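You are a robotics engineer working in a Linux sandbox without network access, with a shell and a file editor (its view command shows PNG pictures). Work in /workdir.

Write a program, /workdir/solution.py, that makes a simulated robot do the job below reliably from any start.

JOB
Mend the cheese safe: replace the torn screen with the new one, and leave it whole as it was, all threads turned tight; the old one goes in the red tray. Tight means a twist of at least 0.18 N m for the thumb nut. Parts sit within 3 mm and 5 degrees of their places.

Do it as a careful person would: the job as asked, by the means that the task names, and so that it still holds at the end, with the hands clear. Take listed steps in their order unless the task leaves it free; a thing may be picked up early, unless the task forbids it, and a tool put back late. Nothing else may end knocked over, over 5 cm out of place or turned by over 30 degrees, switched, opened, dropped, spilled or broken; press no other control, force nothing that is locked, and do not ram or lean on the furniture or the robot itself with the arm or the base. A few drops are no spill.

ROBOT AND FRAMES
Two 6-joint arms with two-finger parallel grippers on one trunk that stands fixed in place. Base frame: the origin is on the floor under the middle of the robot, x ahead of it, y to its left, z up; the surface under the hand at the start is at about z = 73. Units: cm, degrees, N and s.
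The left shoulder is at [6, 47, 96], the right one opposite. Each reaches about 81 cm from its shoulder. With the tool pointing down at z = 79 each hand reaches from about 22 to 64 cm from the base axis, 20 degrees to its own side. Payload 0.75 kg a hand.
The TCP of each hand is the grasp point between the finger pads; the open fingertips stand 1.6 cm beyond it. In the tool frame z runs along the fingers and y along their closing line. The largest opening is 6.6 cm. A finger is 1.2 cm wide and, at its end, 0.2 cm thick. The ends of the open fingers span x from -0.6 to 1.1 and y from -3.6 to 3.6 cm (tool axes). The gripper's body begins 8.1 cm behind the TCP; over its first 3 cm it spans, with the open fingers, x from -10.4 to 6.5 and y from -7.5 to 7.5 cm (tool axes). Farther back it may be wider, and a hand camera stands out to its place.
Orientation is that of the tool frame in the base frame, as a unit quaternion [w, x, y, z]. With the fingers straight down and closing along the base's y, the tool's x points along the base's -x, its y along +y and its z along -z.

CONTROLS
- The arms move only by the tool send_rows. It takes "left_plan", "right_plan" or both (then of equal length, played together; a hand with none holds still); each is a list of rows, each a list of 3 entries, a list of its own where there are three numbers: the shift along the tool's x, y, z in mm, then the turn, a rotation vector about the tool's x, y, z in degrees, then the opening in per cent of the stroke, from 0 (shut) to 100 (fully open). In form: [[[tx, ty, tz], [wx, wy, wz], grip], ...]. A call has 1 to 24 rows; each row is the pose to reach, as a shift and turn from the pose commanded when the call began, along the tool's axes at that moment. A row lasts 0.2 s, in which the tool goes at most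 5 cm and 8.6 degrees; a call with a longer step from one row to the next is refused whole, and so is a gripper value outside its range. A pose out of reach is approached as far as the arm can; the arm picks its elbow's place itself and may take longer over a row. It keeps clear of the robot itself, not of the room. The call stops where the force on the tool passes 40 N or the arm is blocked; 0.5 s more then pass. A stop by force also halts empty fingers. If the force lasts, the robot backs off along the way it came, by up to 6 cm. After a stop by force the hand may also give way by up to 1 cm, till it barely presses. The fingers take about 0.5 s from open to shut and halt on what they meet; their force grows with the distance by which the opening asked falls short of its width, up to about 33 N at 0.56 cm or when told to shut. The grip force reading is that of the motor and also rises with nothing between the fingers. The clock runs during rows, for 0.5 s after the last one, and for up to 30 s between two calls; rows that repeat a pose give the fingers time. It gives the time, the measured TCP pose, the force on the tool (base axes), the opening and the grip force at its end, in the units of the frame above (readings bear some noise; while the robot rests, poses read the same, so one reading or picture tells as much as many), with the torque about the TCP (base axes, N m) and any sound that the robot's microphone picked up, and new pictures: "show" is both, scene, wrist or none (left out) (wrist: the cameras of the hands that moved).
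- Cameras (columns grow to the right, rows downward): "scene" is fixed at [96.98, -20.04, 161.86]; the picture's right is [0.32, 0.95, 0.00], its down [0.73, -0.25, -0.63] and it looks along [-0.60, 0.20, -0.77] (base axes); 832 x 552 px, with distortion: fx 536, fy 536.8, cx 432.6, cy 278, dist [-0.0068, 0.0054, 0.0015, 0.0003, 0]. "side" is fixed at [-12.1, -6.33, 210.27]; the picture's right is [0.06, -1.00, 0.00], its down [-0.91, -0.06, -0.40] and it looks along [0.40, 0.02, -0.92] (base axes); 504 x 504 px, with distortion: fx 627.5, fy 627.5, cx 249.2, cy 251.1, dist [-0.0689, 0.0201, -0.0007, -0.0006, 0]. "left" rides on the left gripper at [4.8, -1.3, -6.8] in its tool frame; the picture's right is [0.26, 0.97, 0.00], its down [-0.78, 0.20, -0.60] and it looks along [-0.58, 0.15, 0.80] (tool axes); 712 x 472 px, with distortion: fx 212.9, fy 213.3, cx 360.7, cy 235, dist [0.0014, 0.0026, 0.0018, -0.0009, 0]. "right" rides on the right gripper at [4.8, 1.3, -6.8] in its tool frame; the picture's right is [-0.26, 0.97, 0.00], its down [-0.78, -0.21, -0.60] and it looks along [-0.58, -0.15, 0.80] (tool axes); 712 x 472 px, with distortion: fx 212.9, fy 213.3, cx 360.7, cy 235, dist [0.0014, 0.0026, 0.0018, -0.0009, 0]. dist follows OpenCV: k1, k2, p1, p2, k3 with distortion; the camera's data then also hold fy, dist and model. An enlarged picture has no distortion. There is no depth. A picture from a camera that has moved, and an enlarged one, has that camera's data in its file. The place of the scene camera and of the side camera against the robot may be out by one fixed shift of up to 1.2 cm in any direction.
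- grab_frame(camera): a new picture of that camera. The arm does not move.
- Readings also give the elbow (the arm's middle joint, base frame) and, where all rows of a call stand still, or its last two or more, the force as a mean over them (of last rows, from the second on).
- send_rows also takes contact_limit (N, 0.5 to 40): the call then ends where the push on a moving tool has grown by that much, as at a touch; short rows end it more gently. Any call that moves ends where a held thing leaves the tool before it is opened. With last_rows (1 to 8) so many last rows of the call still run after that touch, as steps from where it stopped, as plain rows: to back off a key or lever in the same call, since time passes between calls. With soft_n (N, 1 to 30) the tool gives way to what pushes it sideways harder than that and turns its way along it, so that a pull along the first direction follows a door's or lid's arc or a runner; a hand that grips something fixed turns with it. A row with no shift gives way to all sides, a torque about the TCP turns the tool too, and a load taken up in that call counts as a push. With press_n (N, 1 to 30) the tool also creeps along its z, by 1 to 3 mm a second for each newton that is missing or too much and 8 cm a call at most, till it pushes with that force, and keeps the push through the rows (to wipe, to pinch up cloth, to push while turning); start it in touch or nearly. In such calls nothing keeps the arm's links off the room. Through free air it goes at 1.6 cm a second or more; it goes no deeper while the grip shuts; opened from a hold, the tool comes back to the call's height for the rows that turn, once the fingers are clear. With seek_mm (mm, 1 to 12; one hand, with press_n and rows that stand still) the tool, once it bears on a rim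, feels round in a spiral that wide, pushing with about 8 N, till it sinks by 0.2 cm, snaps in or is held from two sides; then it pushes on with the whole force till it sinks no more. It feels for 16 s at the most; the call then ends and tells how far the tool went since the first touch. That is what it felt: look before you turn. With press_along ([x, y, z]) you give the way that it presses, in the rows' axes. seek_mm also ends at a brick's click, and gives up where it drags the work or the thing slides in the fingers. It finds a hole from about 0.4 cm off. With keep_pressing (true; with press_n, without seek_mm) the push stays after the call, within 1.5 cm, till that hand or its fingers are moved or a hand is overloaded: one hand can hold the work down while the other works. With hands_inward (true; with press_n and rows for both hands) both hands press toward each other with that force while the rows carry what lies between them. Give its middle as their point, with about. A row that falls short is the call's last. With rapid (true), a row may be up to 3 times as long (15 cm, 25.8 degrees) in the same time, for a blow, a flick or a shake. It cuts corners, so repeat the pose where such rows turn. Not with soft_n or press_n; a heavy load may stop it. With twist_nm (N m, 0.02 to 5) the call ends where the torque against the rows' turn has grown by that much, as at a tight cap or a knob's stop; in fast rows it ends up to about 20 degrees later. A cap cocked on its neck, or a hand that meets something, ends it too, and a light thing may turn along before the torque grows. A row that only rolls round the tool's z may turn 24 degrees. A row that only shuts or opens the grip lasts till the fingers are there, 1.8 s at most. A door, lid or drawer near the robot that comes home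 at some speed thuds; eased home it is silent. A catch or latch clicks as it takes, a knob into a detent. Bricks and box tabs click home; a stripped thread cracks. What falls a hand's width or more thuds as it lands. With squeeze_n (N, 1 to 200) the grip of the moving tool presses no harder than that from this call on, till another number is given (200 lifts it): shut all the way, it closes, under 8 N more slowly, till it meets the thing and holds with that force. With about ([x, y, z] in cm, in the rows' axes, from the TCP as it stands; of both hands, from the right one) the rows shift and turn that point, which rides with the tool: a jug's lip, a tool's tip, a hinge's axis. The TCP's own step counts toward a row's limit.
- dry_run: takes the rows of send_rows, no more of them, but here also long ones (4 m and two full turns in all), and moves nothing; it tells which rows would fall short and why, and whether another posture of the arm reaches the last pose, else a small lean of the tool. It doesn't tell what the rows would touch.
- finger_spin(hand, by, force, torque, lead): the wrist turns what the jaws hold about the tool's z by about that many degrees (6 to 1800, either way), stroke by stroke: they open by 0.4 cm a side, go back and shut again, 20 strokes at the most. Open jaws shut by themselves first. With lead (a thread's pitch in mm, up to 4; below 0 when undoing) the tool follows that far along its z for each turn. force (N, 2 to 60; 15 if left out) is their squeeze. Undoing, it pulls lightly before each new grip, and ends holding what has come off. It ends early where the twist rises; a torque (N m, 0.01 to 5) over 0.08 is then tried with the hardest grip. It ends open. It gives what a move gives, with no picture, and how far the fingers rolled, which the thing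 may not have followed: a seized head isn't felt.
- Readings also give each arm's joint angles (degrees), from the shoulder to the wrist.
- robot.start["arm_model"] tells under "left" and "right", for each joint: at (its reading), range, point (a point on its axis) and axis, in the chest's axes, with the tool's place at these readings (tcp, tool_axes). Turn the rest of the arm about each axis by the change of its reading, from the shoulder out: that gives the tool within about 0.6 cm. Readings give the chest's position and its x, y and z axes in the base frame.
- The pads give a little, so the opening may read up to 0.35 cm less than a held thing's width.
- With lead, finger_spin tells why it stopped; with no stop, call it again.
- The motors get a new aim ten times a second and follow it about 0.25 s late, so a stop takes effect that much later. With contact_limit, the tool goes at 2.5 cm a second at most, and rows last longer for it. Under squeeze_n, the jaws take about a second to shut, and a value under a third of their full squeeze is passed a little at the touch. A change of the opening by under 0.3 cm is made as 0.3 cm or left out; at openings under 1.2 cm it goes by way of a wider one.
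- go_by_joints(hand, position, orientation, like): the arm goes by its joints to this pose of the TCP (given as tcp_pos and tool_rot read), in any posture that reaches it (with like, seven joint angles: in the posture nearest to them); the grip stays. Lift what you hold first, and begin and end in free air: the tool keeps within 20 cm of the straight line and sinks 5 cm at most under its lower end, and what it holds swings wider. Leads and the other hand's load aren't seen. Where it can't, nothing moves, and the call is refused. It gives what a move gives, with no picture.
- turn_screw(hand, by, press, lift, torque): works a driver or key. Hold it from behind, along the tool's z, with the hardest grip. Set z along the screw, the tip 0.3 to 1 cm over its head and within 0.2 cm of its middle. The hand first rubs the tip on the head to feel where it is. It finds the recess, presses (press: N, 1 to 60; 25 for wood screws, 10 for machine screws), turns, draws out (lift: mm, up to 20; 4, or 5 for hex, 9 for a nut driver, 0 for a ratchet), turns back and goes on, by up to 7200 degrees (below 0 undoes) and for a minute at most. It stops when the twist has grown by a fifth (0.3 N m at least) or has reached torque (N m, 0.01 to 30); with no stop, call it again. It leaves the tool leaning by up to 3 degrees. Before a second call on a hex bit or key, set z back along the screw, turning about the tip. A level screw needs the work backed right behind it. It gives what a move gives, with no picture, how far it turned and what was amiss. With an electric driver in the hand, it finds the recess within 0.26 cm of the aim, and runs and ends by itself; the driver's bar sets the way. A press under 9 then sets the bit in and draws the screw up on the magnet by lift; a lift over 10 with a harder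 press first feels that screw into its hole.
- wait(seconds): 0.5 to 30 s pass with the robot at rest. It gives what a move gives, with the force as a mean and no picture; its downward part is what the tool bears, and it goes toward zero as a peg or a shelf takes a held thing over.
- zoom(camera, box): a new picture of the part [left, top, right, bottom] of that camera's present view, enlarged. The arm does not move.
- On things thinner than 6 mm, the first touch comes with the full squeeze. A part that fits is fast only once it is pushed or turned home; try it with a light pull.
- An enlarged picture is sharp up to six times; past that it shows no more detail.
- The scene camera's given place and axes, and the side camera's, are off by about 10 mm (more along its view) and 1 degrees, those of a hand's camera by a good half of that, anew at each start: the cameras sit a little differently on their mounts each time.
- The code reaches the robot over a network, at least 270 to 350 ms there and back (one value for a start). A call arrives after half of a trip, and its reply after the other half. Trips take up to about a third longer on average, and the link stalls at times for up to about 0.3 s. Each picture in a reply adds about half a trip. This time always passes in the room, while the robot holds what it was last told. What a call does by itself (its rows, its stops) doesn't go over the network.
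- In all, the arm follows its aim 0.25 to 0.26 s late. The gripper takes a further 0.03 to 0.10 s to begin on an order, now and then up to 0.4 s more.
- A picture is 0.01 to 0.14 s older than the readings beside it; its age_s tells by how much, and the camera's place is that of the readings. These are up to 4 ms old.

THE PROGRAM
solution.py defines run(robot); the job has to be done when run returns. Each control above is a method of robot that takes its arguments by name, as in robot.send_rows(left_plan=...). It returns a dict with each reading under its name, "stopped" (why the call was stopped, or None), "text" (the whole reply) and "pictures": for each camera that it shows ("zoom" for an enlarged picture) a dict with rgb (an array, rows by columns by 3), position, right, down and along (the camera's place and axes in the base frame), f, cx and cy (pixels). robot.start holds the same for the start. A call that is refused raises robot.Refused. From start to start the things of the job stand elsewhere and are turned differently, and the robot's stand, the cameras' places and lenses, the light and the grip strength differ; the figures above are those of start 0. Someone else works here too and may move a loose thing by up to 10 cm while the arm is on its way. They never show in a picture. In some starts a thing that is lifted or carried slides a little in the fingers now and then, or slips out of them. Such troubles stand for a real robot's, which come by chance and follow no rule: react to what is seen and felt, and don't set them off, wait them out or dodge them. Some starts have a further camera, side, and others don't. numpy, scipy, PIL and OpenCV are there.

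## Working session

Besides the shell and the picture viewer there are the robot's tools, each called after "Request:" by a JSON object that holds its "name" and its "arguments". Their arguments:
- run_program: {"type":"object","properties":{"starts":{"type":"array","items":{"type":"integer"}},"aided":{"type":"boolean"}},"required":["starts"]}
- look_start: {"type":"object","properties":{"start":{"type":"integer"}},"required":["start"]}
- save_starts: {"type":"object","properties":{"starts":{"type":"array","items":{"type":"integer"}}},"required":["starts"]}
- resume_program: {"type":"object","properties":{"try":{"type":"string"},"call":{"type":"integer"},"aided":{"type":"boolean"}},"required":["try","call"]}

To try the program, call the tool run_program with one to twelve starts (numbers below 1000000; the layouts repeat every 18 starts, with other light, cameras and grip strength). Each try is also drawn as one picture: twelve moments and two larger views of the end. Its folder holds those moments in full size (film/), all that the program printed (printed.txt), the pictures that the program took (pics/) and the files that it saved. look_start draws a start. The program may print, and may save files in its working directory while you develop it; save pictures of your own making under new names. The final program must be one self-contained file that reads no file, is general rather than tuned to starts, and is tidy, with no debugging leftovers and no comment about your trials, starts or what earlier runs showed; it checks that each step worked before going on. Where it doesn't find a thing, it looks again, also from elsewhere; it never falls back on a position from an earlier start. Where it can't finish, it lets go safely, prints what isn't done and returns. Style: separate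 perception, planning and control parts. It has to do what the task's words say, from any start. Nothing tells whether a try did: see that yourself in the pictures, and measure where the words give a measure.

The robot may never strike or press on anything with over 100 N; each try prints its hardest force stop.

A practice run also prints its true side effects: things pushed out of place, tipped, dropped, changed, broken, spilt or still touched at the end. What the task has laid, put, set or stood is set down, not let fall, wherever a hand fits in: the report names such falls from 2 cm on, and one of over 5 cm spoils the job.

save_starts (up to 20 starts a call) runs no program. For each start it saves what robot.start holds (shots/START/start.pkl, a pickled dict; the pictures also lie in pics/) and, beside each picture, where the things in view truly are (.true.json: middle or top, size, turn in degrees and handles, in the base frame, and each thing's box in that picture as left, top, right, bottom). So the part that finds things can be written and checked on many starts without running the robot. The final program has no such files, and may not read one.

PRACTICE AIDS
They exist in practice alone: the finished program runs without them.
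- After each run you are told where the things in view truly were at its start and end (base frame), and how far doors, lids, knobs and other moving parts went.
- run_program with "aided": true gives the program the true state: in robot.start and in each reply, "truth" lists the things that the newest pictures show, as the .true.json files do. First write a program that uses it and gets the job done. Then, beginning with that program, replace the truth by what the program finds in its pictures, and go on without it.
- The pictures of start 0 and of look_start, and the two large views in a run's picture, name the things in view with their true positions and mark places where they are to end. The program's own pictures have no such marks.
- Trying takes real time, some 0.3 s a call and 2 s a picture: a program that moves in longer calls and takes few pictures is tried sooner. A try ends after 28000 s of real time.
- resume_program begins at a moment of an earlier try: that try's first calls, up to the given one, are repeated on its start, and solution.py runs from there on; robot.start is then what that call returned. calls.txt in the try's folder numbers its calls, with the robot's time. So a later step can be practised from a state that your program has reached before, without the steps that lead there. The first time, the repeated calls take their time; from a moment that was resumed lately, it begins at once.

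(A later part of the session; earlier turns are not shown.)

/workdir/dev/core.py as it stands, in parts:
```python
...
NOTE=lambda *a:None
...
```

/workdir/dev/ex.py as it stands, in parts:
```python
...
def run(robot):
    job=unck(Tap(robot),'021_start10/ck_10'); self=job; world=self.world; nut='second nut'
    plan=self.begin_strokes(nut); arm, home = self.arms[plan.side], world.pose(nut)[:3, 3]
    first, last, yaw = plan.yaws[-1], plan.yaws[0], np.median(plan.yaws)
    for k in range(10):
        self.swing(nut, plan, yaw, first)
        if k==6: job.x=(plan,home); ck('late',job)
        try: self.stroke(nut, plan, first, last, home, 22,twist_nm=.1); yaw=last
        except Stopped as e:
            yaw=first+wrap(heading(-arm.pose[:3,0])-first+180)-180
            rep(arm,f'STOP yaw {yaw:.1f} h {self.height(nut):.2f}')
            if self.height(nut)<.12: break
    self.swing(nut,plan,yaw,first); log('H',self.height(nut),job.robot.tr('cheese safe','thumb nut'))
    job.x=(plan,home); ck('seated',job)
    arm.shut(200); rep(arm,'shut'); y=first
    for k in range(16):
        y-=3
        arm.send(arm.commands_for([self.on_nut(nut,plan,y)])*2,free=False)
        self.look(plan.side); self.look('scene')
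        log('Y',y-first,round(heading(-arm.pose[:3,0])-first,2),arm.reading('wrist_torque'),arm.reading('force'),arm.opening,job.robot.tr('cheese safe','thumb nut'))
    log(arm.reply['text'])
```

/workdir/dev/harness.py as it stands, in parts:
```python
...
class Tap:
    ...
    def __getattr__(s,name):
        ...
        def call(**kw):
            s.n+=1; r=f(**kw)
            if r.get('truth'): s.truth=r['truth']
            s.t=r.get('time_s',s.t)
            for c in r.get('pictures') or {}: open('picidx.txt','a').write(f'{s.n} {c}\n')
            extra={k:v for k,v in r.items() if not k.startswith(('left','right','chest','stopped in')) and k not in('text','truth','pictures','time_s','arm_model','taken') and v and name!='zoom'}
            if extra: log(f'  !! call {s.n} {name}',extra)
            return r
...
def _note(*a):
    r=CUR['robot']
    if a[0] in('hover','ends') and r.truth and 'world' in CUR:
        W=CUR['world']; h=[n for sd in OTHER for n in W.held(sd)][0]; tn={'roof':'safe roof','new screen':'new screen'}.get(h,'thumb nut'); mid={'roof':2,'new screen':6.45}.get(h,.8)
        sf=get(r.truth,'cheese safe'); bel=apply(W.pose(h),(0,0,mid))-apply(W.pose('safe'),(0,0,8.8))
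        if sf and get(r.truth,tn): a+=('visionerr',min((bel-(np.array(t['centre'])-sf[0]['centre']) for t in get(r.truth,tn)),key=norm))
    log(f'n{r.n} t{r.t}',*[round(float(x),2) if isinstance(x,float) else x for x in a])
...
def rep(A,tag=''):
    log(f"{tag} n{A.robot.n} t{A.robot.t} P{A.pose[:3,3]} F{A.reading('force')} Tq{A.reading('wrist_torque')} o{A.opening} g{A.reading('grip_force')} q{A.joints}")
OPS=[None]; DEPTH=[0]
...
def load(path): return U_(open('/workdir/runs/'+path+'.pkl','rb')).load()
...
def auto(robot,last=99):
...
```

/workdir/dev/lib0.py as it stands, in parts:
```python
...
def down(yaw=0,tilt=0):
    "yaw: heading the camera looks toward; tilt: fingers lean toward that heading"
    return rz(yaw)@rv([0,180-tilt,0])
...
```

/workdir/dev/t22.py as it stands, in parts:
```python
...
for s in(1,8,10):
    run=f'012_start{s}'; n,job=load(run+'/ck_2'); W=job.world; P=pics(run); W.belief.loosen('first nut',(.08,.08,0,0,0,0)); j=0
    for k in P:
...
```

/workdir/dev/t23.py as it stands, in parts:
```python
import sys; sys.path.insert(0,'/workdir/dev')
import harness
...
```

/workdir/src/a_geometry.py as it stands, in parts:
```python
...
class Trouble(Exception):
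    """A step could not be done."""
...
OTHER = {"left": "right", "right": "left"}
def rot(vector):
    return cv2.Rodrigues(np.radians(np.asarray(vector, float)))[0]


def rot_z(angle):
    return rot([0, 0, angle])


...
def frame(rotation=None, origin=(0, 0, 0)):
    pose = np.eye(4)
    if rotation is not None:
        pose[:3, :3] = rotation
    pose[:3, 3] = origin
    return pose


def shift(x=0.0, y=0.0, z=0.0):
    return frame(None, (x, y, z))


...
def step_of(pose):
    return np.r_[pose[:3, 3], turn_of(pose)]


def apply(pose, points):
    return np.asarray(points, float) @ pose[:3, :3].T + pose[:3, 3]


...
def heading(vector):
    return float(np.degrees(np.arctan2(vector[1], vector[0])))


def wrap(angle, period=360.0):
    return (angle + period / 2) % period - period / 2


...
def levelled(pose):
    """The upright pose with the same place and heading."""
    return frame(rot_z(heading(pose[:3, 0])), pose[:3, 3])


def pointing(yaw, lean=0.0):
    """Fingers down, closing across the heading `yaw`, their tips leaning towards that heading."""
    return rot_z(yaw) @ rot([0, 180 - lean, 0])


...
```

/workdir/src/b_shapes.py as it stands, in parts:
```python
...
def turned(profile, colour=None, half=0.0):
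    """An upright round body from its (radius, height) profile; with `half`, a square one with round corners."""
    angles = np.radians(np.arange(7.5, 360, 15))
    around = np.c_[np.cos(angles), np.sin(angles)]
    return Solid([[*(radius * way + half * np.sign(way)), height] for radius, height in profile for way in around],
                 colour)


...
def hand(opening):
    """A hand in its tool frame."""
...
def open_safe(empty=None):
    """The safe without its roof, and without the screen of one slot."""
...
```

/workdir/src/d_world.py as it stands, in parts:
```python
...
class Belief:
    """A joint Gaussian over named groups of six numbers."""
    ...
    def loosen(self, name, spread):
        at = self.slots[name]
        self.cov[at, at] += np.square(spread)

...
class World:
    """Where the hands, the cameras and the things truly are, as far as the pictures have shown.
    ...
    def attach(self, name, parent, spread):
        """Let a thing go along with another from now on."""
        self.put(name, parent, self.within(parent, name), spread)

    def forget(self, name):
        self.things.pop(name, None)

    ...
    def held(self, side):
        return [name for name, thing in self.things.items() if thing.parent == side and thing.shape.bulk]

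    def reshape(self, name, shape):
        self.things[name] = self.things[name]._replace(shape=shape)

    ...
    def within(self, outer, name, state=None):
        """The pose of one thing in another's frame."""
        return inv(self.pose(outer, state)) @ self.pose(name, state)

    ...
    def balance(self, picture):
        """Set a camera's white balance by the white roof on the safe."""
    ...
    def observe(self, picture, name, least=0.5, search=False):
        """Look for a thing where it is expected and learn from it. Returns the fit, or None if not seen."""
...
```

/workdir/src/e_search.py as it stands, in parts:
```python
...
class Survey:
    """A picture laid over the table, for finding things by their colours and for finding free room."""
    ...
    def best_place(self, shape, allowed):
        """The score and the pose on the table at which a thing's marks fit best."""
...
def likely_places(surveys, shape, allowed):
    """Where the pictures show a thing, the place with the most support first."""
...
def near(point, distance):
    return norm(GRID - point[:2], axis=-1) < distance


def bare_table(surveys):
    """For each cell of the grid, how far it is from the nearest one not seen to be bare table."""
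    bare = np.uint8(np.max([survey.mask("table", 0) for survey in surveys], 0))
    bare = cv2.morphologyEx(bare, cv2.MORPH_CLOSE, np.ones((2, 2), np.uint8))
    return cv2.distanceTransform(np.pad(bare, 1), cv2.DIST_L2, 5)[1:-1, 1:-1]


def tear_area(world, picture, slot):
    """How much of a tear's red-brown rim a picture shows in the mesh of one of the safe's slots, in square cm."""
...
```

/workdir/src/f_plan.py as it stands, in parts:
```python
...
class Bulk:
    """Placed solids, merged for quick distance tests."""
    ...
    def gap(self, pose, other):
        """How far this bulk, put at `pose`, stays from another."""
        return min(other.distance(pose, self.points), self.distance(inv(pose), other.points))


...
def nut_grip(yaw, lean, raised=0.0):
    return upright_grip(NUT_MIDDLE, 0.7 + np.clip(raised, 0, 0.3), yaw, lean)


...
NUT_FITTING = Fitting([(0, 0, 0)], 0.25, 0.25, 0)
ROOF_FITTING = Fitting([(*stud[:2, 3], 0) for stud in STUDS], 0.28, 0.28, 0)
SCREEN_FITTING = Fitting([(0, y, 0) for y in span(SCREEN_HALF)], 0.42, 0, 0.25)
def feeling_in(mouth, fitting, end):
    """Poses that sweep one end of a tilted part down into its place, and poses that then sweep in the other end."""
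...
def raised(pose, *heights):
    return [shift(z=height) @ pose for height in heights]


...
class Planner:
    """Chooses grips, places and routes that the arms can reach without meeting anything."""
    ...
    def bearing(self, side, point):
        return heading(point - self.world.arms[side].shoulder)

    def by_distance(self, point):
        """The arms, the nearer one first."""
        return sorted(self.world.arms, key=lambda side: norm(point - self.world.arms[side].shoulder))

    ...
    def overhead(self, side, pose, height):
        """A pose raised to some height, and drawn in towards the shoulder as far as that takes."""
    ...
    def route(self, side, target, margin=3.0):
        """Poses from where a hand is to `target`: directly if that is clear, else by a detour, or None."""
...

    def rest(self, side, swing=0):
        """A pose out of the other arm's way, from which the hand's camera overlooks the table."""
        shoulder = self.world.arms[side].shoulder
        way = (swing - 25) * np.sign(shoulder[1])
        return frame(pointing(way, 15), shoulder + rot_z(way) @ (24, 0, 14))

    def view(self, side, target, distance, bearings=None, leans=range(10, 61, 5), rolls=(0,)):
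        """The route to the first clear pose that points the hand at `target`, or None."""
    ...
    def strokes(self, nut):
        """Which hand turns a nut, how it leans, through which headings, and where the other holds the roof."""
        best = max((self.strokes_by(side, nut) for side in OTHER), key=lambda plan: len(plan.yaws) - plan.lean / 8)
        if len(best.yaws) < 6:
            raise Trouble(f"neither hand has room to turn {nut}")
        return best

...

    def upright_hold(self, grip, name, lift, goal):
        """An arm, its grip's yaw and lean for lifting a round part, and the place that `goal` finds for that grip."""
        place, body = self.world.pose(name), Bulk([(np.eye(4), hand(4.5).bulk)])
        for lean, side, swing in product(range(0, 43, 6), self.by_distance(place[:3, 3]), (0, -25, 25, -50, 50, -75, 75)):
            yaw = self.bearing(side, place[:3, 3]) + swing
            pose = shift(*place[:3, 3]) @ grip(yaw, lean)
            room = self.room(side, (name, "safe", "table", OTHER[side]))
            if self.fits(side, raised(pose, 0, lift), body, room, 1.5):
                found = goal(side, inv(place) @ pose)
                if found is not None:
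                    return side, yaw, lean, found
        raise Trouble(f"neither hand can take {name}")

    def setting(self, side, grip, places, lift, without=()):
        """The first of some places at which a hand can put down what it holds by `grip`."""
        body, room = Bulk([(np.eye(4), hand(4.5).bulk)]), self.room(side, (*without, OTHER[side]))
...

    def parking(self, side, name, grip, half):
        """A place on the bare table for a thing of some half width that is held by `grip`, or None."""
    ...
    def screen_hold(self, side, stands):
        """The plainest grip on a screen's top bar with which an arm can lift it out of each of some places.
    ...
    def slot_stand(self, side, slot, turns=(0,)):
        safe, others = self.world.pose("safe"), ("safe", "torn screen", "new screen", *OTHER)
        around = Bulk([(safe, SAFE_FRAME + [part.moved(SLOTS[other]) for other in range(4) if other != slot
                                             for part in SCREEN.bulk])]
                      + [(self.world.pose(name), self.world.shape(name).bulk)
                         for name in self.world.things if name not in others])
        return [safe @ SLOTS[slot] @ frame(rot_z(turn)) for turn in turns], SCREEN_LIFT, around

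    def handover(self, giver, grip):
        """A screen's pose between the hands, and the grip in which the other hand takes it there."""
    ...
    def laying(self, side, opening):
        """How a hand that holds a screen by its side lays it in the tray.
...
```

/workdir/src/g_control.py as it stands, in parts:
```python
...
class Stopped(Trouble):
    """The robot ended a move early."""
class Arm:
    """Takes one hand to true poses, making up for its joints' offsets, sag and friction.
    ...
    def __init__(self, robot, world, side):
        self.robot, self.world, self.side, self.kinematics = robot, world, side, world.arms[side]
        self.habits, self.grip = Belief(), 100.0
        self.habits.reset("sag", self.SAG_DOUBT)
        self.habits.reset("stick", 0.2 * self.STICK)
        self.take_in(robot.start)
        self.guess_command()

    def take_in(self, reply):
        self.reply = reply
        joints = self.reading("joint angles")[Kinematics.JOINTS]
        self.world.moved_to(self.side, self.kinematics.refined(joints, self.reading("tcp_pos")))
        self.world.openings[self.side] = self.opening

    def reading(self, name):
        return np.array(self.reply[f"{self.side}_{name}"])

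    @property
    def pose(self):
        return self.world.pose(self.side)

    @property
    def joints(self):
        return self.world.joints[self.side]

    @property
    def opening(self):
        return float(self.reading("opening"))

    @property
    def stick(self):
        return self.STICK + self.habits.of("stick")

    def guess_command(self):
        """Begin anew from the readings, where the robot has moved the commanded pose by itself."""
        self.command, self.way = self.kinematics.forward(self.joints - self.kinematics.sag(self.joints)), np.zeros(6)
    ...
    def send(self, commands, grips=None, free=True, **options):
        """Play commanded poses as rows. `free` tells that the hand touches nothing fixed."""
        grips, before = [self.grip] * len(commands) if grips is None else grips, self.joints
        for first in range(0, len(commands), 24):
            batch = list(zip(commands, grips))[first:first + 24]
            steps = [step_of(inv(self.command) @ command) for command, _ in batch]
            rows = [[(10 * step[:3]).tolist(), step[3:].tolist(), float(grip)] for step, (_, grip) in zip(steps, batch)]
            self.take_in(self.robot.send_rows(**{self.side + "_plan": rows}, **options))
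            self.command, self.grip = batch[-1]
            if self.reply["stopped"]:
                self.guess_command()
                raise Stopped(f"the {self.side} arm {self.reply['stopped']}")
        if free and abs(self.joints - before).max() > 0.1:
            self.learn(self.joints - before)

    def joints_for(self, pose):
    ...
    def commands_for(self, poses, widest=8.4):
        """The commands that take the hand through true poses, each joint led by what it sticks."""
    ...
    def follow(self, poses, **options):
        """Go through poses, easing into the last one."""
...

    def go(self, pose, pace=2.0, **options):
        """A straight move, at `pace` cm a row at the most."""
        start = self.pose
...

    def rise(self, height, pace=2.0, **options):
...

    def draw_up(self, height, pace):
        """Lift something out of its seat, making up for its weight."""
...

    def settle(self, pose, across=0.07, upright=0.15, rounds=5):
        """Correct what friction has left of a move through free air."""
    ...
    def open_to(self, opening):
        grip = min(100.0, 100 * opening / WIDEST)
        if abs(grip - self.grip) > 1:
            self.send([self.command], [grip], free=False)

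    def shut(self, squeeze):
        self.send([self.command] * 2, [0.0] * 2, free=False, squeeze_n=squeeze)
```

```bash
cd /workdir; cp -r src bak/src_02; python3 - <<'E'
def sub(f,a,b):
    s=open(f).read(); assert s.count(a)==1,(f,a,s.count(a)); open(f,'w').write(s.replace(a,b))
# ---- control
sub('src/g_control.py','''        self.habits, self.grip = Belief(), 100.0
''','''        self.habits, self.grip, self.loaded = Belief(), 100.0, False
''')
sub('src/g_control.py','''                raise Stopped(f"the {self.side} arm {self.reply['stopped']}")
''','''                raise Stopped(f"the {self.side} arm {self.reply['stopped']}")
            if self.loaded and self.empty:
                raise Stopped(f"the {self.side} hand has lost what it held")
''')
sub('src/g_control.py','''    @property
    def stick(self):''','''    @property
    def empty(self):
        return self.opening < 0.15

    @property
    def twist(self):
        """The torque that the wrist's last joint bears, with its friction."""
        return -float(self.reading("wrist_torque") @ self.pose[:3, 2])

    @property
    def stick(self):''')
sub('src/g_control.py','''        grip = min(100.0, 100 * opening / WIDEST)
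''','''        grip, self.loaded = min(100.0, 100 * opening / WIDEST), False
''')
sub('src/g_control.py','''    def shut(self, squeeze):
        self.send([self.command] * 2, [0.0] * 2, free=False, squeeze_n=squeeze)
''','''    def shut(self):
        self.send([self.command] * 3, [0.0] * 3, free=False)
''')
# ---- planner
sub('src/f_plan.py','''    def rest(self, side''','''    def way_out(self, side):
        """The nearest pose above a hand that is well clear of everything."""
        pose, body, room = self.world.pose(side), self.body(side), self.room(side)
        ways = [self.overhead(side, pose, pose[2, 3] + height) for height in range(0, 17, 2)]
        return next((way for way in ways if body.gap(way, room) > 2), ways[2])

    def rest(self, side''')
sub('src/f_plan.py','''        place, body = self.world.pose(name), Bulk([(np.eye(4), hand(4.5).bulk)])
        for lean''','''        place, body = self.world.pose(name), Bulk([(np.eye(4), hand(4.5).bulk)])
        for lean''')
sub('src/f_plan.py','''            pose = shift(*place[:3, 3]) @ grip(yaw, lean)
''','''            pose = unturned(place) @ grip(yaw, lean)
''')
sub('src/a_geometry.py','''def pointing(yaw''','''def unturned(pose):
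    """The pose with the same place and z axis that is the least turned."""
    return frame(Rotation.align_vectors([pose[:3, 2]], [(0, 0, 1)])[0].as_matrix(), pose[:3, 3])


def tilt(pose):
    return float(np.degrees(np.arccos(np.clip(pose[2, 2], -1, 1))))


def pointing(yaw''')
E
cat > src/h_crew.py <<'E'
class Moved(Trouble):
    """A thing is not where it was last seen."""

    def __init__(self, name):
        super().__init__(f"the {name} is not where it was")
        self.name = name


def on_table(across, turn):
    """The spread of a pose that is free only in the table's plane."""
    return across, across, 0, 0, 0, turn


def extent(shape):
    """A shape's half width and height."""
    top = np.vstack([solid.corners for solid in shape.bulk]).max(0)
    return top[:2].max(), top[2]


class Crew:
    """Both arms with their eyes: getting about, finding things, taking them and putting them down."""
    IN_HAND = np.array([0.15, 0.15, 0.15, 1.5, 1.5, 1.5])
    AWAY = shift(z=-100)

    def __init__(self, robot):
        self.robot, self.world = robot, World(robot.start)
        self.plan = Planner(self.world)
        self.arms = {side: Arm(robot, self.world, side) for side in OTHER}

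    def look(self, camera):
        return self.world.picture(camera, self.robot.grab_frame(camera=camera)["pictures"][camera])

    def travel(self, side, pose):
        if norm(step_of(inv(pose) @ self.arms[side].pose) / (1, 1, 1, 4, 4, 4)) > 1.5:
            path = self.plan.route(side, pose)
            if path is None:
                raise Trouble(f"there is no clear way for the {side} arm")
            self.arms[side].follow(path)

    def retire(self, *sides):
        for side in sides or OTHER:
            self.travel(side, self.plan.rest(side))

    def withdraw(self, side):
        """Let go of anything that is not being carried, and draw the hand up clear of everything."""
        arm = self.arms[side]
        if not arm.loaded and arm.grip == 0 and not arm.empty:
            arm.open_to(arm.opening + 1.5)
        way = self.plan.way_out(side)
        if norm(way[:3, 3] - arm.pose[:3, 3]) > 1:
            arm.go(way, 0.7, free=False)

    def regard(self, side, target, distance, **ways):
        """Point a hand's camera at a place. Returns its picture, or None if the arm cannot get there."""
        path = self.plan.view(side, target, distance, **ways)
        if path is None:
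            return None
        self.arms[side].follow(path)
        return self.look(side)

    # -------------------------------------------------------------------- finding things

    def survey(self, swing=0):
        """Pictures of the whole table from all cameras."""
        for side in OTHER:
            self.travel(side, self.plan.rest(side, swing))
        return [Survey(self.world, self.look(camera)) for camera in self.world.cameras]

    def find(self, name, shape, spread=on_table(2, 5), area=GRID[..., 0] > 18):
        """Search the table for a thing, and make sure of it from close by."""
        world = self.world
        world.put(name, "table", self.AWAY, np.zeros(6), shape)
        for other, thing in world.things.items():
            if thing.parent == "table" and other != name and shape is not NUT or thing.shape is shape is NUT:
                area = area & ~near(world.pose(other)[:3, 3], 2.5 * (world.pose(other)[2, 3] > 0))
        for swing in (0, 25, -25):
            tried = []
            for place in likely_places(self.survey(swing), shape, area):
                if all(norm(place[:2, 3] - other[:2, 3]) > 5 for other in tried):
                    tried.append(place)
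                    world.put(name, "table", place, spread)
                    if self.inspect(name, spread, area):
                        return
                    world.put(name, "table", self.AWAY, np.zeros(6))
        raise Trouble(f"the {name} was not found")

    def views(self, name):
        """Pictures of a thing from close by, from two sides."""
        world, (half, height) = self.world, extent(self.world.shape(name))
        side = min(self.plan.by_distance(world.pose(name)[:3, 3]), key=lambda side: self.arms[side].loaded)
        self.retire(OTHER[side])
        for swing in (0, 40):
            middle = apply(world.pose(name), (0, 0, 0.85 * height))
            bearings = [self.plan.bearing(side, middle) + turn for turn in (swing, -swing, 0)]
            yield self.regard(side, middle, 8 + half, bearings=bearings)

    def inspect(self, name, spread, area):
        """Whether a thing that a survey has shown is truly there."""
        world = self.world
        for index, picture in enumerate(self.views(name)):
            if picture and index == 0:
                around = area & near(world.pose(name)[:3, 3], 12)
                world.put(name, "table", Survey(world, picture).best_place(world.shape(name), around)[1], spread)
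                if picture.camera not in world.gains:
                    world.balance(picture)
            if not picture or not world.observe(picture, name, search=True):
                return False
        return True

    def confirm(self, picture, name):
        """Make sure that a thing is where it should be, and learn from it and from what it stands on."""
        world, root = self.world, self.world.root(name)
        for slack, search in ((on_table(0.12, 0.8), False), (on_table(0.8, 4), True)):
            world.belief.loosen(root, np.multiply(slack, world.belief.spread(root) > 0))
            fits = [world.observe(picture, each, search=search) for each in dict.fromkeys((root, name))]
            if fits[-1] or (search and root == "safe" and fits[0] and fits[0].count > 80):
                return
        raise Moved(root)

    # -------------------------------------------------------------------- taking and putting

    def approach(self, side, name, grip, opening):
        """Bring an open hand down round a thing. `grip` gives the hand's pose from the thing's."""
        arm = self.arms[side]

        def target(height=0.0):
            return shift(z=height) @ grip(self.world.pose(name))

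        arm.open_to(opening)
        self.travel(side, self.plan.overhead(side, target(), target(7)[2, 3]))
        self.confirm(self.look(side), name)
        arm.go(target(2.8), 1.5)
        self.confirm(self.look(side), name)
        arm.go(target(), 0.7)
        self.confirm(self.look(side), name)
        arm.settle(target(), 0.15, 0.15, 3)

    def grasp(self, side, name, width):
        arm = self.arms[side]
        arm.shut()
        NOTE("grasp", name, side, arm.opening, arm.reading("grip_force"))
        if not width - 0.45 < arm.opening < width + 0.25:
            arm.open_to(width + 2)
            raise Moved(self.world.root(name))
        arm.loaded = True
        self.world.attach(name, side, self.IN_HAND)
        self.feel(side, name)
        self.world.belief.loosen(side + " play", World.JOINT_PLAY)

    def feel(self, side, name):
        """See how a held thing lies in the hand. Returns the picture."""
        world, picture = self.world, self.look(side)
        spread = self.IN_HAND * (1, 1, 1, 1, 1, world.shape(name) is not NUT)
        world.attach(name, side, spread)
        if not world.observe(picture, name):
            world.belief.loosen(name, 3 * spread)
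            world.observe(picture, name, search=True)
        return picture

    def holding(self, side, name, place):
        """The hand's pose that puts what it holds at `place`."""
        return place @ self.world.within(name, side)

    def set_down(self, side, name, place, opening):
        arm, world = self.arms[side], self.world
        NOTE("park", name, place[:3, 3])
        self.travel(side, shift(z=6) @ self.holding(side, name, place))
        self.feel(side, name)
        arm.go(shift(z=1.2) @ self.holding(side, name, place), 1.2)
        self.feel(side, name)
        arm.go(shift(z=-0.45) @ self.holding(side, name, place), 0.3, free=False)
        place = levelled(world.within("table", name))
        arm.open_to(opening)
        world.put(name, "table", shift(z=-place[2, 3]) @ place, on_table(0.3, 2 * (world.shape(name) is not NUT)))
        arm.rise(6, 1.0)
        self.confirm(self.look(side), name)

    # -------------------------------------------------------------------- fitting things into the safe

    def watch(self, side, name):
        """See how a held thing stands on the safe, and return its pose there. A nut needs no second camera."""
        world, picture = self.world, self.feel(side, name)
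        if world.shape(name) is NUT:
            self.confirm(picture, "safe")
        else:
            world.observe(picture, "safe")
            picture = self.look(OTHER[side])
            self.confirm(picture, "safe")
            world.observe(picture, name)
        return world.within("safe", name)

    def over_safe(self, side, name, place, height=0.0):
        """The hand's pose that puts what it holds at some height over a place on the safe."""
        return shift(z=height) @ self.holding(side, name, self.world.pose("safe") @ place)

    def present(self, side, name, place):
        """Bring a held thing over a place on the safe, and the other hand to where it can look on."""
        world, watcher, half = self.world, OTHER[side], extent(self.world.shape(name))[0]
        above = self.over_safe(side, name, place)
        self.travel(side, self.plan.overhead(side, above, above[2, 3] + 3))
        self.feel(side, name)
        for swing in (-35, 35) * (world.shape(name) is not NUT):
            middle = (world.pose("safe") @ place)[:3, 3] - (0, 0, 0.4 * half)
            bearings = [self.plan.bearing(watcher, middle) + turn for turn in (swing, swing / 2, 0)]
            picture = self.regard(watcher, middle, 9 + 1.2 * half, bearings=bearings, leans=(60, 50, 40))
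            if picture:
                self.confirm(picture, "safe")
                world.observe(self.feel(side, name), "safe")
                world.observe(picture, name)
        self.watch(side, name)
        self.arms[side].go(self.over_safe(side, name, place, 1.4), 0.8)
        self.watch(side, name)

    def hover(self, side, name, place):
        """Ease a held thing down to a pose just over the safe."""
        for height in (0.45, 0.2, 0):
            self.arms[side].go(self.over_safe(side, name, place, height), 0.2)
            found = self.watch(side, name)
        NOTE("hover", name, step_of(inv(place) @ found))

    def coax(self, side, name, places):
        """Take a held thing through poses on the safe. Returns the pose that it has then."""
        arm = self.arms[side]
        arm.send(arm.commands_for([self.over_safe(side, name, place) for place in places]), free=False)
        found = self.watch(side, name)
        NOTE("coax", name, step_of(inv(places[-1]) @ found), arm.reading("force"))
        return found

    def fit_in(self, side, name, mouth, fitting):
        """Feel a held part through the mouth of its place, one end after the other."""
        self.present(side, name, mouth)
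        for attempt in range(6):
            ends = np.roll(fitting.ends, attempt, 0)
            stages = feeling_in(mouth, fitting, ends[0])
            self.hover(side, name, stages[0][0])
            for count, places in enumerate(stages, 1):
                heights = apply(inv(mouth) @ self.coax(side, name, places), ends)[:, 2]
                NOTE("ends", count, apply(inv(mouth) @ self.world.within("safe", name), ends).ravel() - ends.ravel())
                if heights[:count].max() > -0.25:
                    break
            else:
                return
            self.arms[side].draw_up(0.9 - heights.min(), 0.3)
            self.watch(side, name)
        raise Trouble(f"the {name} would not go into its place")

    def push_home(self, side, name, seat):
        """Slide a part that has entered its place down to its seat, in stages."""
        height = (inv(seat) @ self.world.within("safe", name))[2, 3]
        stages = np.linspace(height, -0.3, int(height / 3.2) + 2)
        for top, bottom in zip(stages, stages[1:]):
            found = inv(seat) @ self.coax(side, name, raised(seat, *np.linspace(top, bottom, 10)[1:]))
            if found[2, 3] > max(bottom + 0.9, 0.35):
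                raise Trouble(f"the {name} has jammed")


E
cat > src/i_job.py <<'E'
# ======================================================================== the job

class Job(Crew):
    """The steps of the mending, in their order. Each can be taken up again from wherever it was broken off."""
    TOUR = [(0, 20, 0, 16), (35, 25, 60, 14), (0, 10, 130, 13), (-35, 25, 0, 14), (0, 15, -70, 13),
            (0, 15, -130, 13), (0, 35, 0, 15)]
    NUTS = ("first nut", "second nut")
    TIGHT, FIRM = 0.18, 0.28

    def __init__(self, robot):
        super().__init__(robot)
        self.slot, self.studs, self.lost = None, {}, {}
        self.undone = dict.fromkeys(self.NUTS, 0.0)

    def steps(self):
        first, second = self.NUTS
        return [("find the safe", self.find_safe), ("find the new screen and the tray", self.find_rest),
                ("take off the first nut", self.take_off, first), ("take off the second nut", self.take_off, second),
                ("take off the roof", self.take_off_roof), ("pull out the torn screen", self.pull_screen),
                ("lay the torn screen in the tray", self.lay_screen), ("put in the new screen", self.put_in_screen),
                ("put the roof back", self.put_on_roof),
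                ("put the second nut back", self.put_on, second), ("tighten the second nut", self.tighten, second),
                ("put the first nut back", self.put_on, first), ("tighten the first nut", self.tighten, first),
                ("draw the hands clear", self.retire)]

    def parent(self, name):
        return self.world.things[name].parent

    # -------------------------------------------------------------------- setbacks

    def attempt(self, step, *args):
        """Do a step; after a setback, get clear, find what has gone astray and do it again."""
        for tries_left in range(4, -1, -1):
            try:
                for name in list(self.lost):
                    self.find_again(name)
                return step(*args)
            except Trouble as trouble:
                NOTE("SETBACK", repr(trouble))
                self.take_stock(trouble)
                if not tries_left:
                    raise

    def take_stock(self, trouble):
        world = self.world
        for side, arm in self.arms.items():
            arm.take_in(self.robot.wait(seconds=0.5))
            if arm.loaded and arm.empty:
                arm.loaded = False
                for name in world.held(side):
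                    self.lost[name] = world.pose(name)
                    world.put(name, "table", self.AWAY, np.zeros(6))
        if isinstance(trouble, Moved) and self.parent(trouble.name) == "table":
            self.lost[trouble.name] = world.pose(trouble.name)
        for side in OTHER:
            try:
                self.withdraw(side)
            except Stopped:
                continue

    def seats(self, name):
        """The places in other things where a part may sit."""
        if name in self.studs:
            return [("safe", self.studs[name] @ shift(z=THREAD))]
        if name == "roof":
            return [("safe", ROOF_SEAT @ frame(rot_z(turn))) for turn in (0, 180)]
        if name in ("torn screen", "new screen"):
            return [("safe", SLOTS[self.slot]), ("holder", HOLDER_SLOT)]
        return []

    def find_again(self, name):
        """Find a thing that has been moved or has slipped from a hand."""
        world, last, shape = self.world, self.lost[name], self.world.shape(name)
        for parent, seat in self.seats(name):
            if norm((world.pose(parent) @ seat - last)[:2, 3]) < 1.5:
                world.put(name, parent, seat, (0.1, 0.1, 0.3, 1, 1, 0.3), shape)
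                if all(picture and world.observe(picture, name, search=True) for picture in self.views(name)):
                    del self.lost[name]
                    return
        area = near(last[:3, 3], 30)
        if name == "holder":
            world.forget("new screen")
            self.find_holder(area)
        elif name in ("safe", "tray"):
            self.find(name, shape, area=area)
            turn = 90 * round((heading(last[:3, 0]) - heading(world.pose(name)[:3, 0])) / 90)
            world.put(name, "table", world.within("table", name) @ frame(rot_z(turn)), on_table(0.15, 0.6))
        else:
            self.find(name, shape, (2, 2, 0.6, 6, 6, 5 * (shape is not NUT)), area)
        NOTE("found", name, step_of(world.pose(name)))
        del self.lost[name]

    # -------------------------------------------------------------------- looking round

    def find_safe(self):
        """Find the safe, and learn the arms' and cameras' errors by looking at it from many sides."""
        world = self.world
        self.find("safe", SHUT_SAFE)
        for side in self.plan.by_distance(world.pose("safe")[:3, 3]):
            self.retire(OTHER[side])
            for index, (swing, lean, roll, distance) in enumerate(self.TOUR):
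                middle = apply(world.pose("safe"), (0, 0, ROOF_TOP))
                picture = self.regard(side, middle, distance, bearings=[self.plan.bearing(side, middle) + swing],
                                      leans=range(lean, 58, 3), rolls=[roll])
                if picture:
                    if index == 0:
                        world.balance(picture)
                    if index in (0, 3):
                        world.observe(picture, side)
                    if not world.observe(picture, "safe", search=index < 3):
                        self.confirm(picture, "safe")
        self.retire()
        for camera in set(world.cameras) - set(OTHER):
            picture = self.look(camera)
            world.observe(picture, "safe", search=True)
            world.balance(picture)
        world.reshape("safe", ROOFED_SAFE)
        self.studs = dict(zip(self.NUTS, sorted(STUDS, key=lambda stud: -min(
            norm((world.pose("safe") @ stud)[:3, 3] - arm.shoulder) for arm in world.arms.values()))))
        for nut, stud in self.studs.items():
            world.put(nut, "safe", stud, (0.08, 0.08, 0.02, 0, 0, 0), NUT)

    def find_holder(self, area):
        self.find("holder", FULL_HOLDER, area=area)
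        self.world.reshape("holder", HOLDER)
        self.world.put("new screen", "holder", HOLDER_SLOT, (0.1, 0.1, 0.05, 0, 1.5, 0.3), SCREEN)

    def find_rest(self):
        world = self.world
        area = (GRID[..., 0] > 18) & ~near(world.pose("safe")[:3, 3], 11)
        self.find_holder(area)
        self.find("tray", TRAY, area=area)
        self.retire()
        for camera in set(world.cameras) - set(OTHER):
            picture = self.look(camera)
            for name in ("tray", "holder", "new screen"):
                world.observe(picture, name, search=name != "new screen")
        self.plan.bare = bare_table(self.survey())
        world.put("roof", "safe", ROOF_SEAT, np.zeros(6), ROOF)
        place = self.plan.upright_hold(knob_grip, "roof", 3.6, self.roof_parking, self.NUTS)[-1]
        world.forget("roof")
        world.put("room for the roof", "table", inv(world.pose("table")) @ place, np.zeros(6), Shape([], ROOF.bulk, []))

    def take(self, name, grip, goal, width):
        """Have a round part in a hand that can bring it to a goal. Returns that hand and the goal's place."""
        world, side = self.world, self.parent(name)
        if side in OTHER:
            self.feel(side, name)
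            place = goal(side, world.within(name, side))
            if place is not None:
                return side, place
            self.park(side, name)
        side, yaw, lean, place = self.plan.upright_hold(grip, name, 3.6, goal)
        NOTE("take", name, side, yaw, lean)
        self.retire(OTHER[side])
        self.approach(side, name, lambda pose: unturned(pose) @ grip(yaw, lean), width + 2)
        self.grasp(side, name, width)
        arm = self.arms[side]
        arm.draw_up(3.6, 0.4)
        self.feel(side, name)
        arm.go(self.plan.overhead(side, arm.pose, arm.pose[2, 3] + 2), 1.0)
        return side, place

    def park(self, side, name):
        place = self.plan.parking(side, name, self.world.within(name, side), extent(self.world.shape(name))[0] + 0.3)
        if place is None:
            raise Trouble(f"there is no room on the table for the {name}")
        self.set_down(side, name, place, 4.6)

    # -------------------------------------------------------------------- nuts

    def height(self, nut):
        """How far a nut stands over the roof."""
        return self.world.within("safe", nut)[2, 3] - ROOF_TOP

    def begin_strokes(self, nut):
        """Bring one hand round a nut, with the other bearing on the roof so that the safe stays put."""
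        world, plan = self.world, self.plan.strokes(nut)
        NOTE("plan", plan.side, plan.lean, plan.yaws[0], plan.yaws[-1])
        helper, touch = self.arms[OTHER[plan.side]], inv(world.pose("safe")) @ plan.helper
        self.retire(plan.side)
        helper.open_to(0)
        self.travel(helper.side, shift(z=4) @ plan.helper)
        self.confirm(self.look(helper.side), "safe")
        helper.go(shift(z=0.8) @ world.pose("safe") @ touch, 1.0)
        helper.go(shift(z=-1.0) @ world.pose("safe") @ touch, 0.3, free=False)
        self.approach(plan.side, nut, lambda _: self.on_nut(nut, plan, np.median(plan.yaws)), 4.0)
        return plan

    def end_strokes(self, plan):
        self.arms[OTHER[plan.side]].rise(3, 0.8, free=False)
        self.retire(OTHER[plan.side])

    def on_nut(self, nut, plan, yaw):
        return shift(*self.world.pose(nut)[:3, 3]) @ nut_grip(yaw, plan.lean, self.height(nut))

    def swing(self, nut, plan, last):
        """Let go of a nut and go round it with open fingers, then see where it stands."""
        arm, pace, middle = self.arms[plan.side], 8 if plan.lean else 20, np.median(plan.yaws)
        first = middle + wrap(heading(arm.pose[:3, 1]) - 90 - middle)
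        arm.open_to(4.0)
        yaws = np.linspace(first, last, int(abs(last - first) / pace) + 2)[1:]
        arm.send(arm.commands_for([self.on_nut(nut, plan, yaw) for yaw in yaws], 1.2 * pace), rapid=True, show="wrist")
        self.world.belief.loosen(nut, (0.01, 0.01, 0.1, 0, 0, 0))
        self.confirm(self.world.picture(plan.side, arm.reply["pictures"][plan.side]), nut)
        arm.settle(self.on_nut(nut, plan, last), 0.25, 0.25, 3)

    def stroke(self, nut, plan, first, last, home, **guard):
        """Take hold of a nut and turn it along its thread, steering it towards the place where it belongs."""
        arm, pace = self.arms[plan.side], 8 if plan.lean else 20
        self.swing(nut, plan, first)
        stray = (home - self.world.pose(nut)[:3, 3]) * (1, 1, 0)
        stray *= 0.45 / max(norm(stray), 0.45)
        climb = np.array([0, 0, PITCH * (last - first) / 360])
        poses = [shift(*climb * share + stray * min(1, 3 * share)) @ self.on_nut(nut, plan, first + share * (last - first))
                 for share in np.linspace(0, 1, int(abs(last - first) / pace) + 2)[1:]]
        commands = [arm.command] + arm.commands_for(poses, 1.2 * pace)
        arm.send(commands + commands[-1:], [0.0] * (len(commands) + 1), False, rapid=True, **guard)
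        NOTE("stroke", nut, round(self.height(nut), 2), stray, arm.twist, arm.reading("force"), arm.opening)

    def take_off(self, nut):
        world = self.world
        if self.parent(nut) == "safe":
            plan = self.begin_strokes(nut)
            arm, home = self.arms[plan.side], world.pose(nut)[:3, 3]
            while self.undone[nut] < THREAD + 0.3 * PITCH or self.height(nut) < THREAD / 2:
                if self.undone[nut] > 3 * THREAD:
                    raise Trouble(f"the {nut} does not come loose")
                self.stroke(nut, plan, plan.yaws[0], plan.yaws[-1], home)
                self.undone[nut] += PITCH * np.ptp(plan.yaws) / 360
            self.undone[nut] = THREAD - PITCH
            self.swing(nut, plan, np.median(plan.yaws))
            self.grasp(plan.side, nut, NUT_WIDTH)
            arm.draw_up(1.8, 0.3)
            arm.go(self.plan.overhead(plan.side, arm.pose, arm.pose[2, 3] + 3), 1.0)
            self.end_strokes(plan)
        if self.parent(nut) in OTHER:
            self.park(self.parent(nut), nut)
        world.put(nut + " stud", "safe", self.studs[nut], (0.1, 0.1, 0, 0, 0, 0), STUD)

    def put_on(self, nut):
        world, stud = self.world, nut + " stud"

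        def goal(side, grip):
            top = world.pose(stud)[:3, 3] + (0, 0, THREAD)
            yaws = self.plan.bearing(side, top) - heading(-grip[:3, 0]) + np.array([0, -20, 20, -40, 40])
            return self.plan.setting(side, grip, [frame(rot_z(yaw), top) for yaw in yaws], 2.5, [nut, stud])

        if self.parent(nut) != "safe":
            side, place = self.take(nut, nut_grip, goal, NUT_WIDTH)
            seat = frame((inv(world.pose("safe")) @ place)[:3, :3], self.studs[nut][:3, 3] + (0, 0, THREAD))
            self.fit_in(side, nut, shift(z=STUD_TOP - ROOF_TOP - THREAD) @ seat, NUT_FITTING)
            self.push_home(side, nut, seat)
            self.arms[side].open_to(4.2)
            world.put(nut, "safe", shift(*seat[:3, 3]), (0.08, 0.08, 0.1, 0, 0, 0))
            self.confirm(self.look(side), nut)
            self.arms[side].rise(4, 1.0)
        world.forget(stud)

    def nip(self, nut, plan, friction):
        """Turn a seated nut on in small steps with the hardest grip. Returns the highest twist that it took."""
        arm, first, twists = self.arms[plan.side], plan.yaws[-1], []
        self.swing(nut, plan, first)
        arm.shut()
        for yaw in first - np.arange(5, min(np.ptp(plan.yaws), 46), 5):
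            arm.send(arm.commands_for([self.on_nut(nut, plan, yaw)]) * 2, free=False)
            twists.append((arm.twist - friction) / np.cos(np.radians(plan.lean)))
            if sum(twist > self.FIRM for twist in twists) == 2 or twists[-1] < max(twists) - 0.1 > 0.1:
                break
        NOTE("nip", nut, self.height(nut), friction, np.array(twists))
        return max(twists)

    def tighten(self, nut):
        plan, world = self.begin_strokes(nut), self.world
        arm, home = self.arms[plan.side], world.pose(nut)[:3, 3]
        frictions, twists = [0.17], []
        while sum(twist > self.TIGHT + 0.03 for twist in twists) < 2:
            if len(frictions) * np.ptp(plan.yaws) > 720 * THREAD / PITCH or len(twists) > 15:
                raise Trouble(f"the {nut} does not get tight")
            try:
                if not twists or twists[-1] < self.TIGHT / 2:
                    self.stroke(nut, plan, plan.yaws[-1], plan.yaws[0], home, twist_nm=0.12)
                    if arm.twist < np.median(frictions) + 0.1 or self.height(nut) > 0.2:
                        frictions.append(arm.twist)
                        continue
            except Stopped:
                if "torque" not in arm.reply["stopped"]:
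                    raise
            twists.append(self.nip(nut, plan, np.median(frictions)))
        self.swing(nut, plan, np.median(plan.yaws))
        arm.rise(4, 1.0)
        self.end_strokes(plan)

    # -------------------------------------------------------------------- roof

    def roof_parking(self, side, grip):
        return self.plan.parking(side, "roof", grip, 9.6)

    def take_off_roof(self):
        world = self.world
        if "roof" not in world.things:
            world.forget("room for the roof")
            world.put("roof", "safe", ROOF_SEAT, (0.05, 0.05, 0.01, 0, 0, 0.3), ROOF)
            world.reshape("safe", open_safe())
        side, place = self.take("roof", knob_grip, self.roof_parking, KNOB_WIDTH)
        world.belief.loosen("safe", on_table(0.2, 1))
        self.set_down(side, "roof", place, 4.6)

    def put_on_roof(self):
        world = self.world

        def goal(side, grip):
            places = [world.pose("safe") @ ROOF_SEAT @ frame(rot_z(turn)) for turn in (0, 180)]
            places.sort(key=lambda place: abs(wrap(heading(-(place @ grip)[:3, 0]) - self.plan.bearing(side, place[:3, 3]))))
            return self.plan.setting(side, grip, places, 3.5, ["roof"])

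        if self.parent("roof") != "safe":
            side, place = self.take("roof", knob_grip, goal, KNOB_WIDTH)
            seat = ROOF_SEAT @ frame(rot_z(180 * round(heading((inv(world.pose("safe")) @ place)[:3, 0]) / 180)))
            self.fit_in(side, "roof", shift(z=STUD_TOP - POST_TOP) @ seat, ROOF_FITTING)
            self.push_home(side, "roof", seat)
            self.arms[side].open_to(4.6)
            world.put("roof", "safe", seat, (0.1, 0.1, 0.1, 0.5, 0.5, 0.5))
            self.arms[side].rise(3, 1.0)
            self.confirm(self.look(side), "roof")
            NOTE("seated", step_of(inv(seat) @ world.within("safe", "roof")))
        world.forget("roof")
        world.reshape("safe", ROOFED_SAFE)
        world.belief.loosen("safe", on_table(0.15, 0.6))

    # -------------------------------------------------------------------- screens

    def find_tear(self):
        """Look at the screens, the nearest first, till one shows a tear from two sides."""
        world = self.world
        for slot in sorted(range(4), key=lambda slot: (world.pose("safe") @ SLOTS[slot])[0, 3]):
            areas = []
            for swing in (-25, 25):
                mesh = world.pose("safe") @ SLOTS[slot] @ shift(z=8)
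                facing = heading(mesh[:3, 0] * np.sign(mesh[0, 0] + 1e-6))
                for side in self.plan.by_distance(mesh[:3, 3]):
                    self.retire(OTHER[side])
                    picture = self.regard(side, mesh[:3, 3], 15, bearings=[facing + swing, facing + 180 + swing],
                                          leans=(25, 15, 35, 45))
                    if picture:
                        self.confirm(picture, "safe")
                        areas.append(tear_area(world, picture, slot))
                        break
            NOTE("tear", slot, np.array(areas))
            if areas and min(areas) > 0.8:
                return slot
        raise Trouble("no screen shows a tear")

    def pull_screen(self):
        world, name = self.world, "torn screen"
        if self.slot is None:
            self.slot = self.find_tear()
            world.reshape("safe", open_safe(self.slot))
            world.put(name, "safe", SLOTS[self.slot], (0.04, 0.04, 0.03, 0, 0, 0), SCREEN)
        if self.parent(name) != "safe":
            return
        for side in self.plan.by_distance(world.pose("tray")[:3, 3])[::-1]:
            hold = self.plan.screen_hold(side, [self.plan.slot_stand(side, self.slot)])
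            if hold:
                break
        else:
            raise Trouble("neither hand can pull the torn screen out")
        self.retire(OTHER[side])
        self.approach(side, name, lambda place: place @ hold[0], 3.0)
        self.grasp(side, name, SCREEN_THICK)
        self.arms[side].draw_up(SCREEN_LIFT, 0.7)
        self.feel(side, name)

    def pass_over(self, name):
        """Pass a screen from the hand that holds it to the other, which takes it by a side bar."""
        world, giver = self.world, self.arms[self.parent(name)]
        taker = self.arms[OTHER[giver.side]]
        place, grip = self.plan.handover(giver.side, world.within(name, giver.side))
        self.retire(taker.side)
        self.travel(giver.side, self.holding(giver.side, name, place))
        self.feel(giver.side, name)
        taker.open_to(4.0)
        self.travel(taker.side, world.pose(name) @ grip @ shift(z=-7))
        for depth in (3, 0):
            world.belief.loosen(name, self.IN_HAND)
            world.observe(self.look(taker.side), name, search=depth > 0)
            taker.go(world.pose(name) @ grip @ shift(z=-depth), 1.0)
        world.observe(self.look(taker.side), name)
        taker.settle(world.pose(name) @ grip, 0.15, 0.15, 3)
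        self.grasp(taker.side, name, SCREEN_THICK)
        giver.open_to(4.0)
        giver.go(giver.pose @ shift(z=-5), 1.0)
        self.retire(giver.side)

    def lay_screen(self):
        world, name = self.world, "torn screen"
        self.pull_screen()
        if self.parent(name) not in OTHER:
            raise Trouble("the torn screen lies on the table")
        if abs(world.within(name, self.parent(name))[2, 3] - SCREEN_TALL / 2) > 3:
            self.pass_over(name)
        side = self.parent(name)
        arm = self.arms[side]
        self.feel(side, name)
        self.travel(side, shift(z=5) @ self.plan.laying(side, 4.0)[0])
        self.confirm(self.look(side), "tray")
        standing, path = self.plan.laying(side, 4.0)
        arm.go(shift(z=1) @ standing, 1.0)
        arm.go(shift(z=-0.1) @ standing, 0.3, free=False)
        arm.open_to(4.0)
        world.put(name, "tray", self.AWAY, np.zeros(6))
        arm.follow(path, free=False)
        self.look(side)
        self.retire(side)

    def put_in_screen(self):
        world, name = self.world, "new screen"
        if self.parent(name) == "holder":
            for side, slide in product(self.plan.by_distance(world.pose(name)[:3, 3]), (0, 0.7, 1.4, 2.5)):
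                poses, lift, around = self.plan.slot_stand(side, self.slot, (0, 180))
                hold = self.plan.screen_hold(side, [([world.pose(name)], 3, self.plan.room(side, (name, OTHER[side]))),
                                                    ([shift(z=slide) @ pose for pose in poses], lift - slide, around)])
                if hold:
                    break
            else:
                raise Trouble("neither hand can bring the new screen to the safe")
            self.end = inv(world.pose("safe")) @ hold[1][1]
            NOTE("hold", side, slide, step_of(hold[0]))
            self.retire(OTHER[side])
            self.approach(side, name, lambda place: place @ hold[0], 3.0)
            self.grasp(side, name, SCREEN_THICK)
            self.arms[side].draw_up(3, 0.5)
            self.withdraw(side)
        if self.parent(name) in OTHER:
            side, end = self.parent(name), self.end
            self.fit_in(side, name, shift(z=POST_TOP - end[2, 3]) @ end, SCREEN_FITTING)
            self.push_home(side, name, end)
            self.arms[side].open_to(2.5)
            seat = shift(z=SLOTS[self.slot][2, 3] - end[2, 3]) @ end
            world.put(name, "safe", seat, (0.05, 0.05, 0.4, 0, 0, 0))
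            self.arms[side].rise(5, 1.0)
            self.confirm(self.look(side), name)
            NOTE("seated", step_of(inv(seat) @ world.within("safe", name)))
        if self.parent(name) != "safe":
            raise Trouble("the new screen lies on the table")
        world.forget(name)
        world.reshape("safe", open_safe())
E
python3 - <<'E'
def sub(f,a,b):
    s=open(f).read(); assert s.count(a)==1,(f,a,s.count(a)); open(f,'w').write(s.replace(a,b))
sub('/workdir/src/f_plan.py','def upright_hold(self, grip, name, lift, goal):','def upright_hold(self, grip, name, lift, goal, without=()):')
sub('/workdir/src/f_plan.py','room = self.room(side, (name, "safe", "table", OTHER[side]))','room = self.room(side, (name, self.world.root(name), "table", OTHER[side], *without))')
sub('/workdir/src/h_crew.py','''            if thing.parent == "table" and other != name and shape is not NUT or thing.shape is shape is NUT:
                area = area & ~near(world.pose(other)[:3, 3], 2.5 * (world.pose(other)[2, 3] > 0))
''','''            if thing.shape is shape and world.pose(other)[2, 3] > 0:
                area = area & ~near(world.pose(other)[:3, 3], 2.5)
''')
E
cat > solution.py <<'E'
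import sys; sys.path.insert(0,'/workdir/dev')
from harness import *
def run(robot):
    auto(robot)
E
cat > dev/t24.py <<'E'
import sys,os; sys.path.insert(0,'/workdir/dev'); os.chdir('/tmp')
from harness import *
n,job=load('013_start1/ck_2'); world=job.world; self=job
world.put("roof", "safe", ROOF_SEAT, np.zeros(6), ROOF)
t=time.time(); print(self.plan.upright_hold(knob_grip, "roof", 3.6, self.roof_parking, self.NUTS),time.time()-t)
print(unturned(frame(rot([10,0,50]))), unturned(frame(rot([0,0,50]))), heading(pointing(30,20)[:,1])-90, self.plan.way_out('left'))
E
python3 dev/t24.py
```

```text
('left', -43.851165829566604, 6, array([[ 0.  , -1.  ,  0.  , 48.  ],
       [ 1.  ,  0.  ,  0.  , 57.  ],
       [ 0.  ,  0.  ,  1.  , 72.79],
       [ 0.  ,  0.  ,  0.  ,  1.  ]])) 0.05196070671081543
[[ 1.    0.01  0.07  0.  ]
 [ 0.01  0.99 -0.15  0.  ]
 [-0.07  0.15  0.99  0.  ]
 [ 0.    0.    0.    1.  ]] [[1. 0. 0. 0.]
 [0. 1. 0. 0.]
 [0. 0. 1. 0.]
 [0. 0. 0. 1.]] 30.000000000000014 [[ -0.87   0.42   0.24  27.72]
 [  0.41   0.91  -0.11  37.03]
 [ -0.26   0.    -0.96 110.06]
 [  0.     0.     0.     1.  ]]
```

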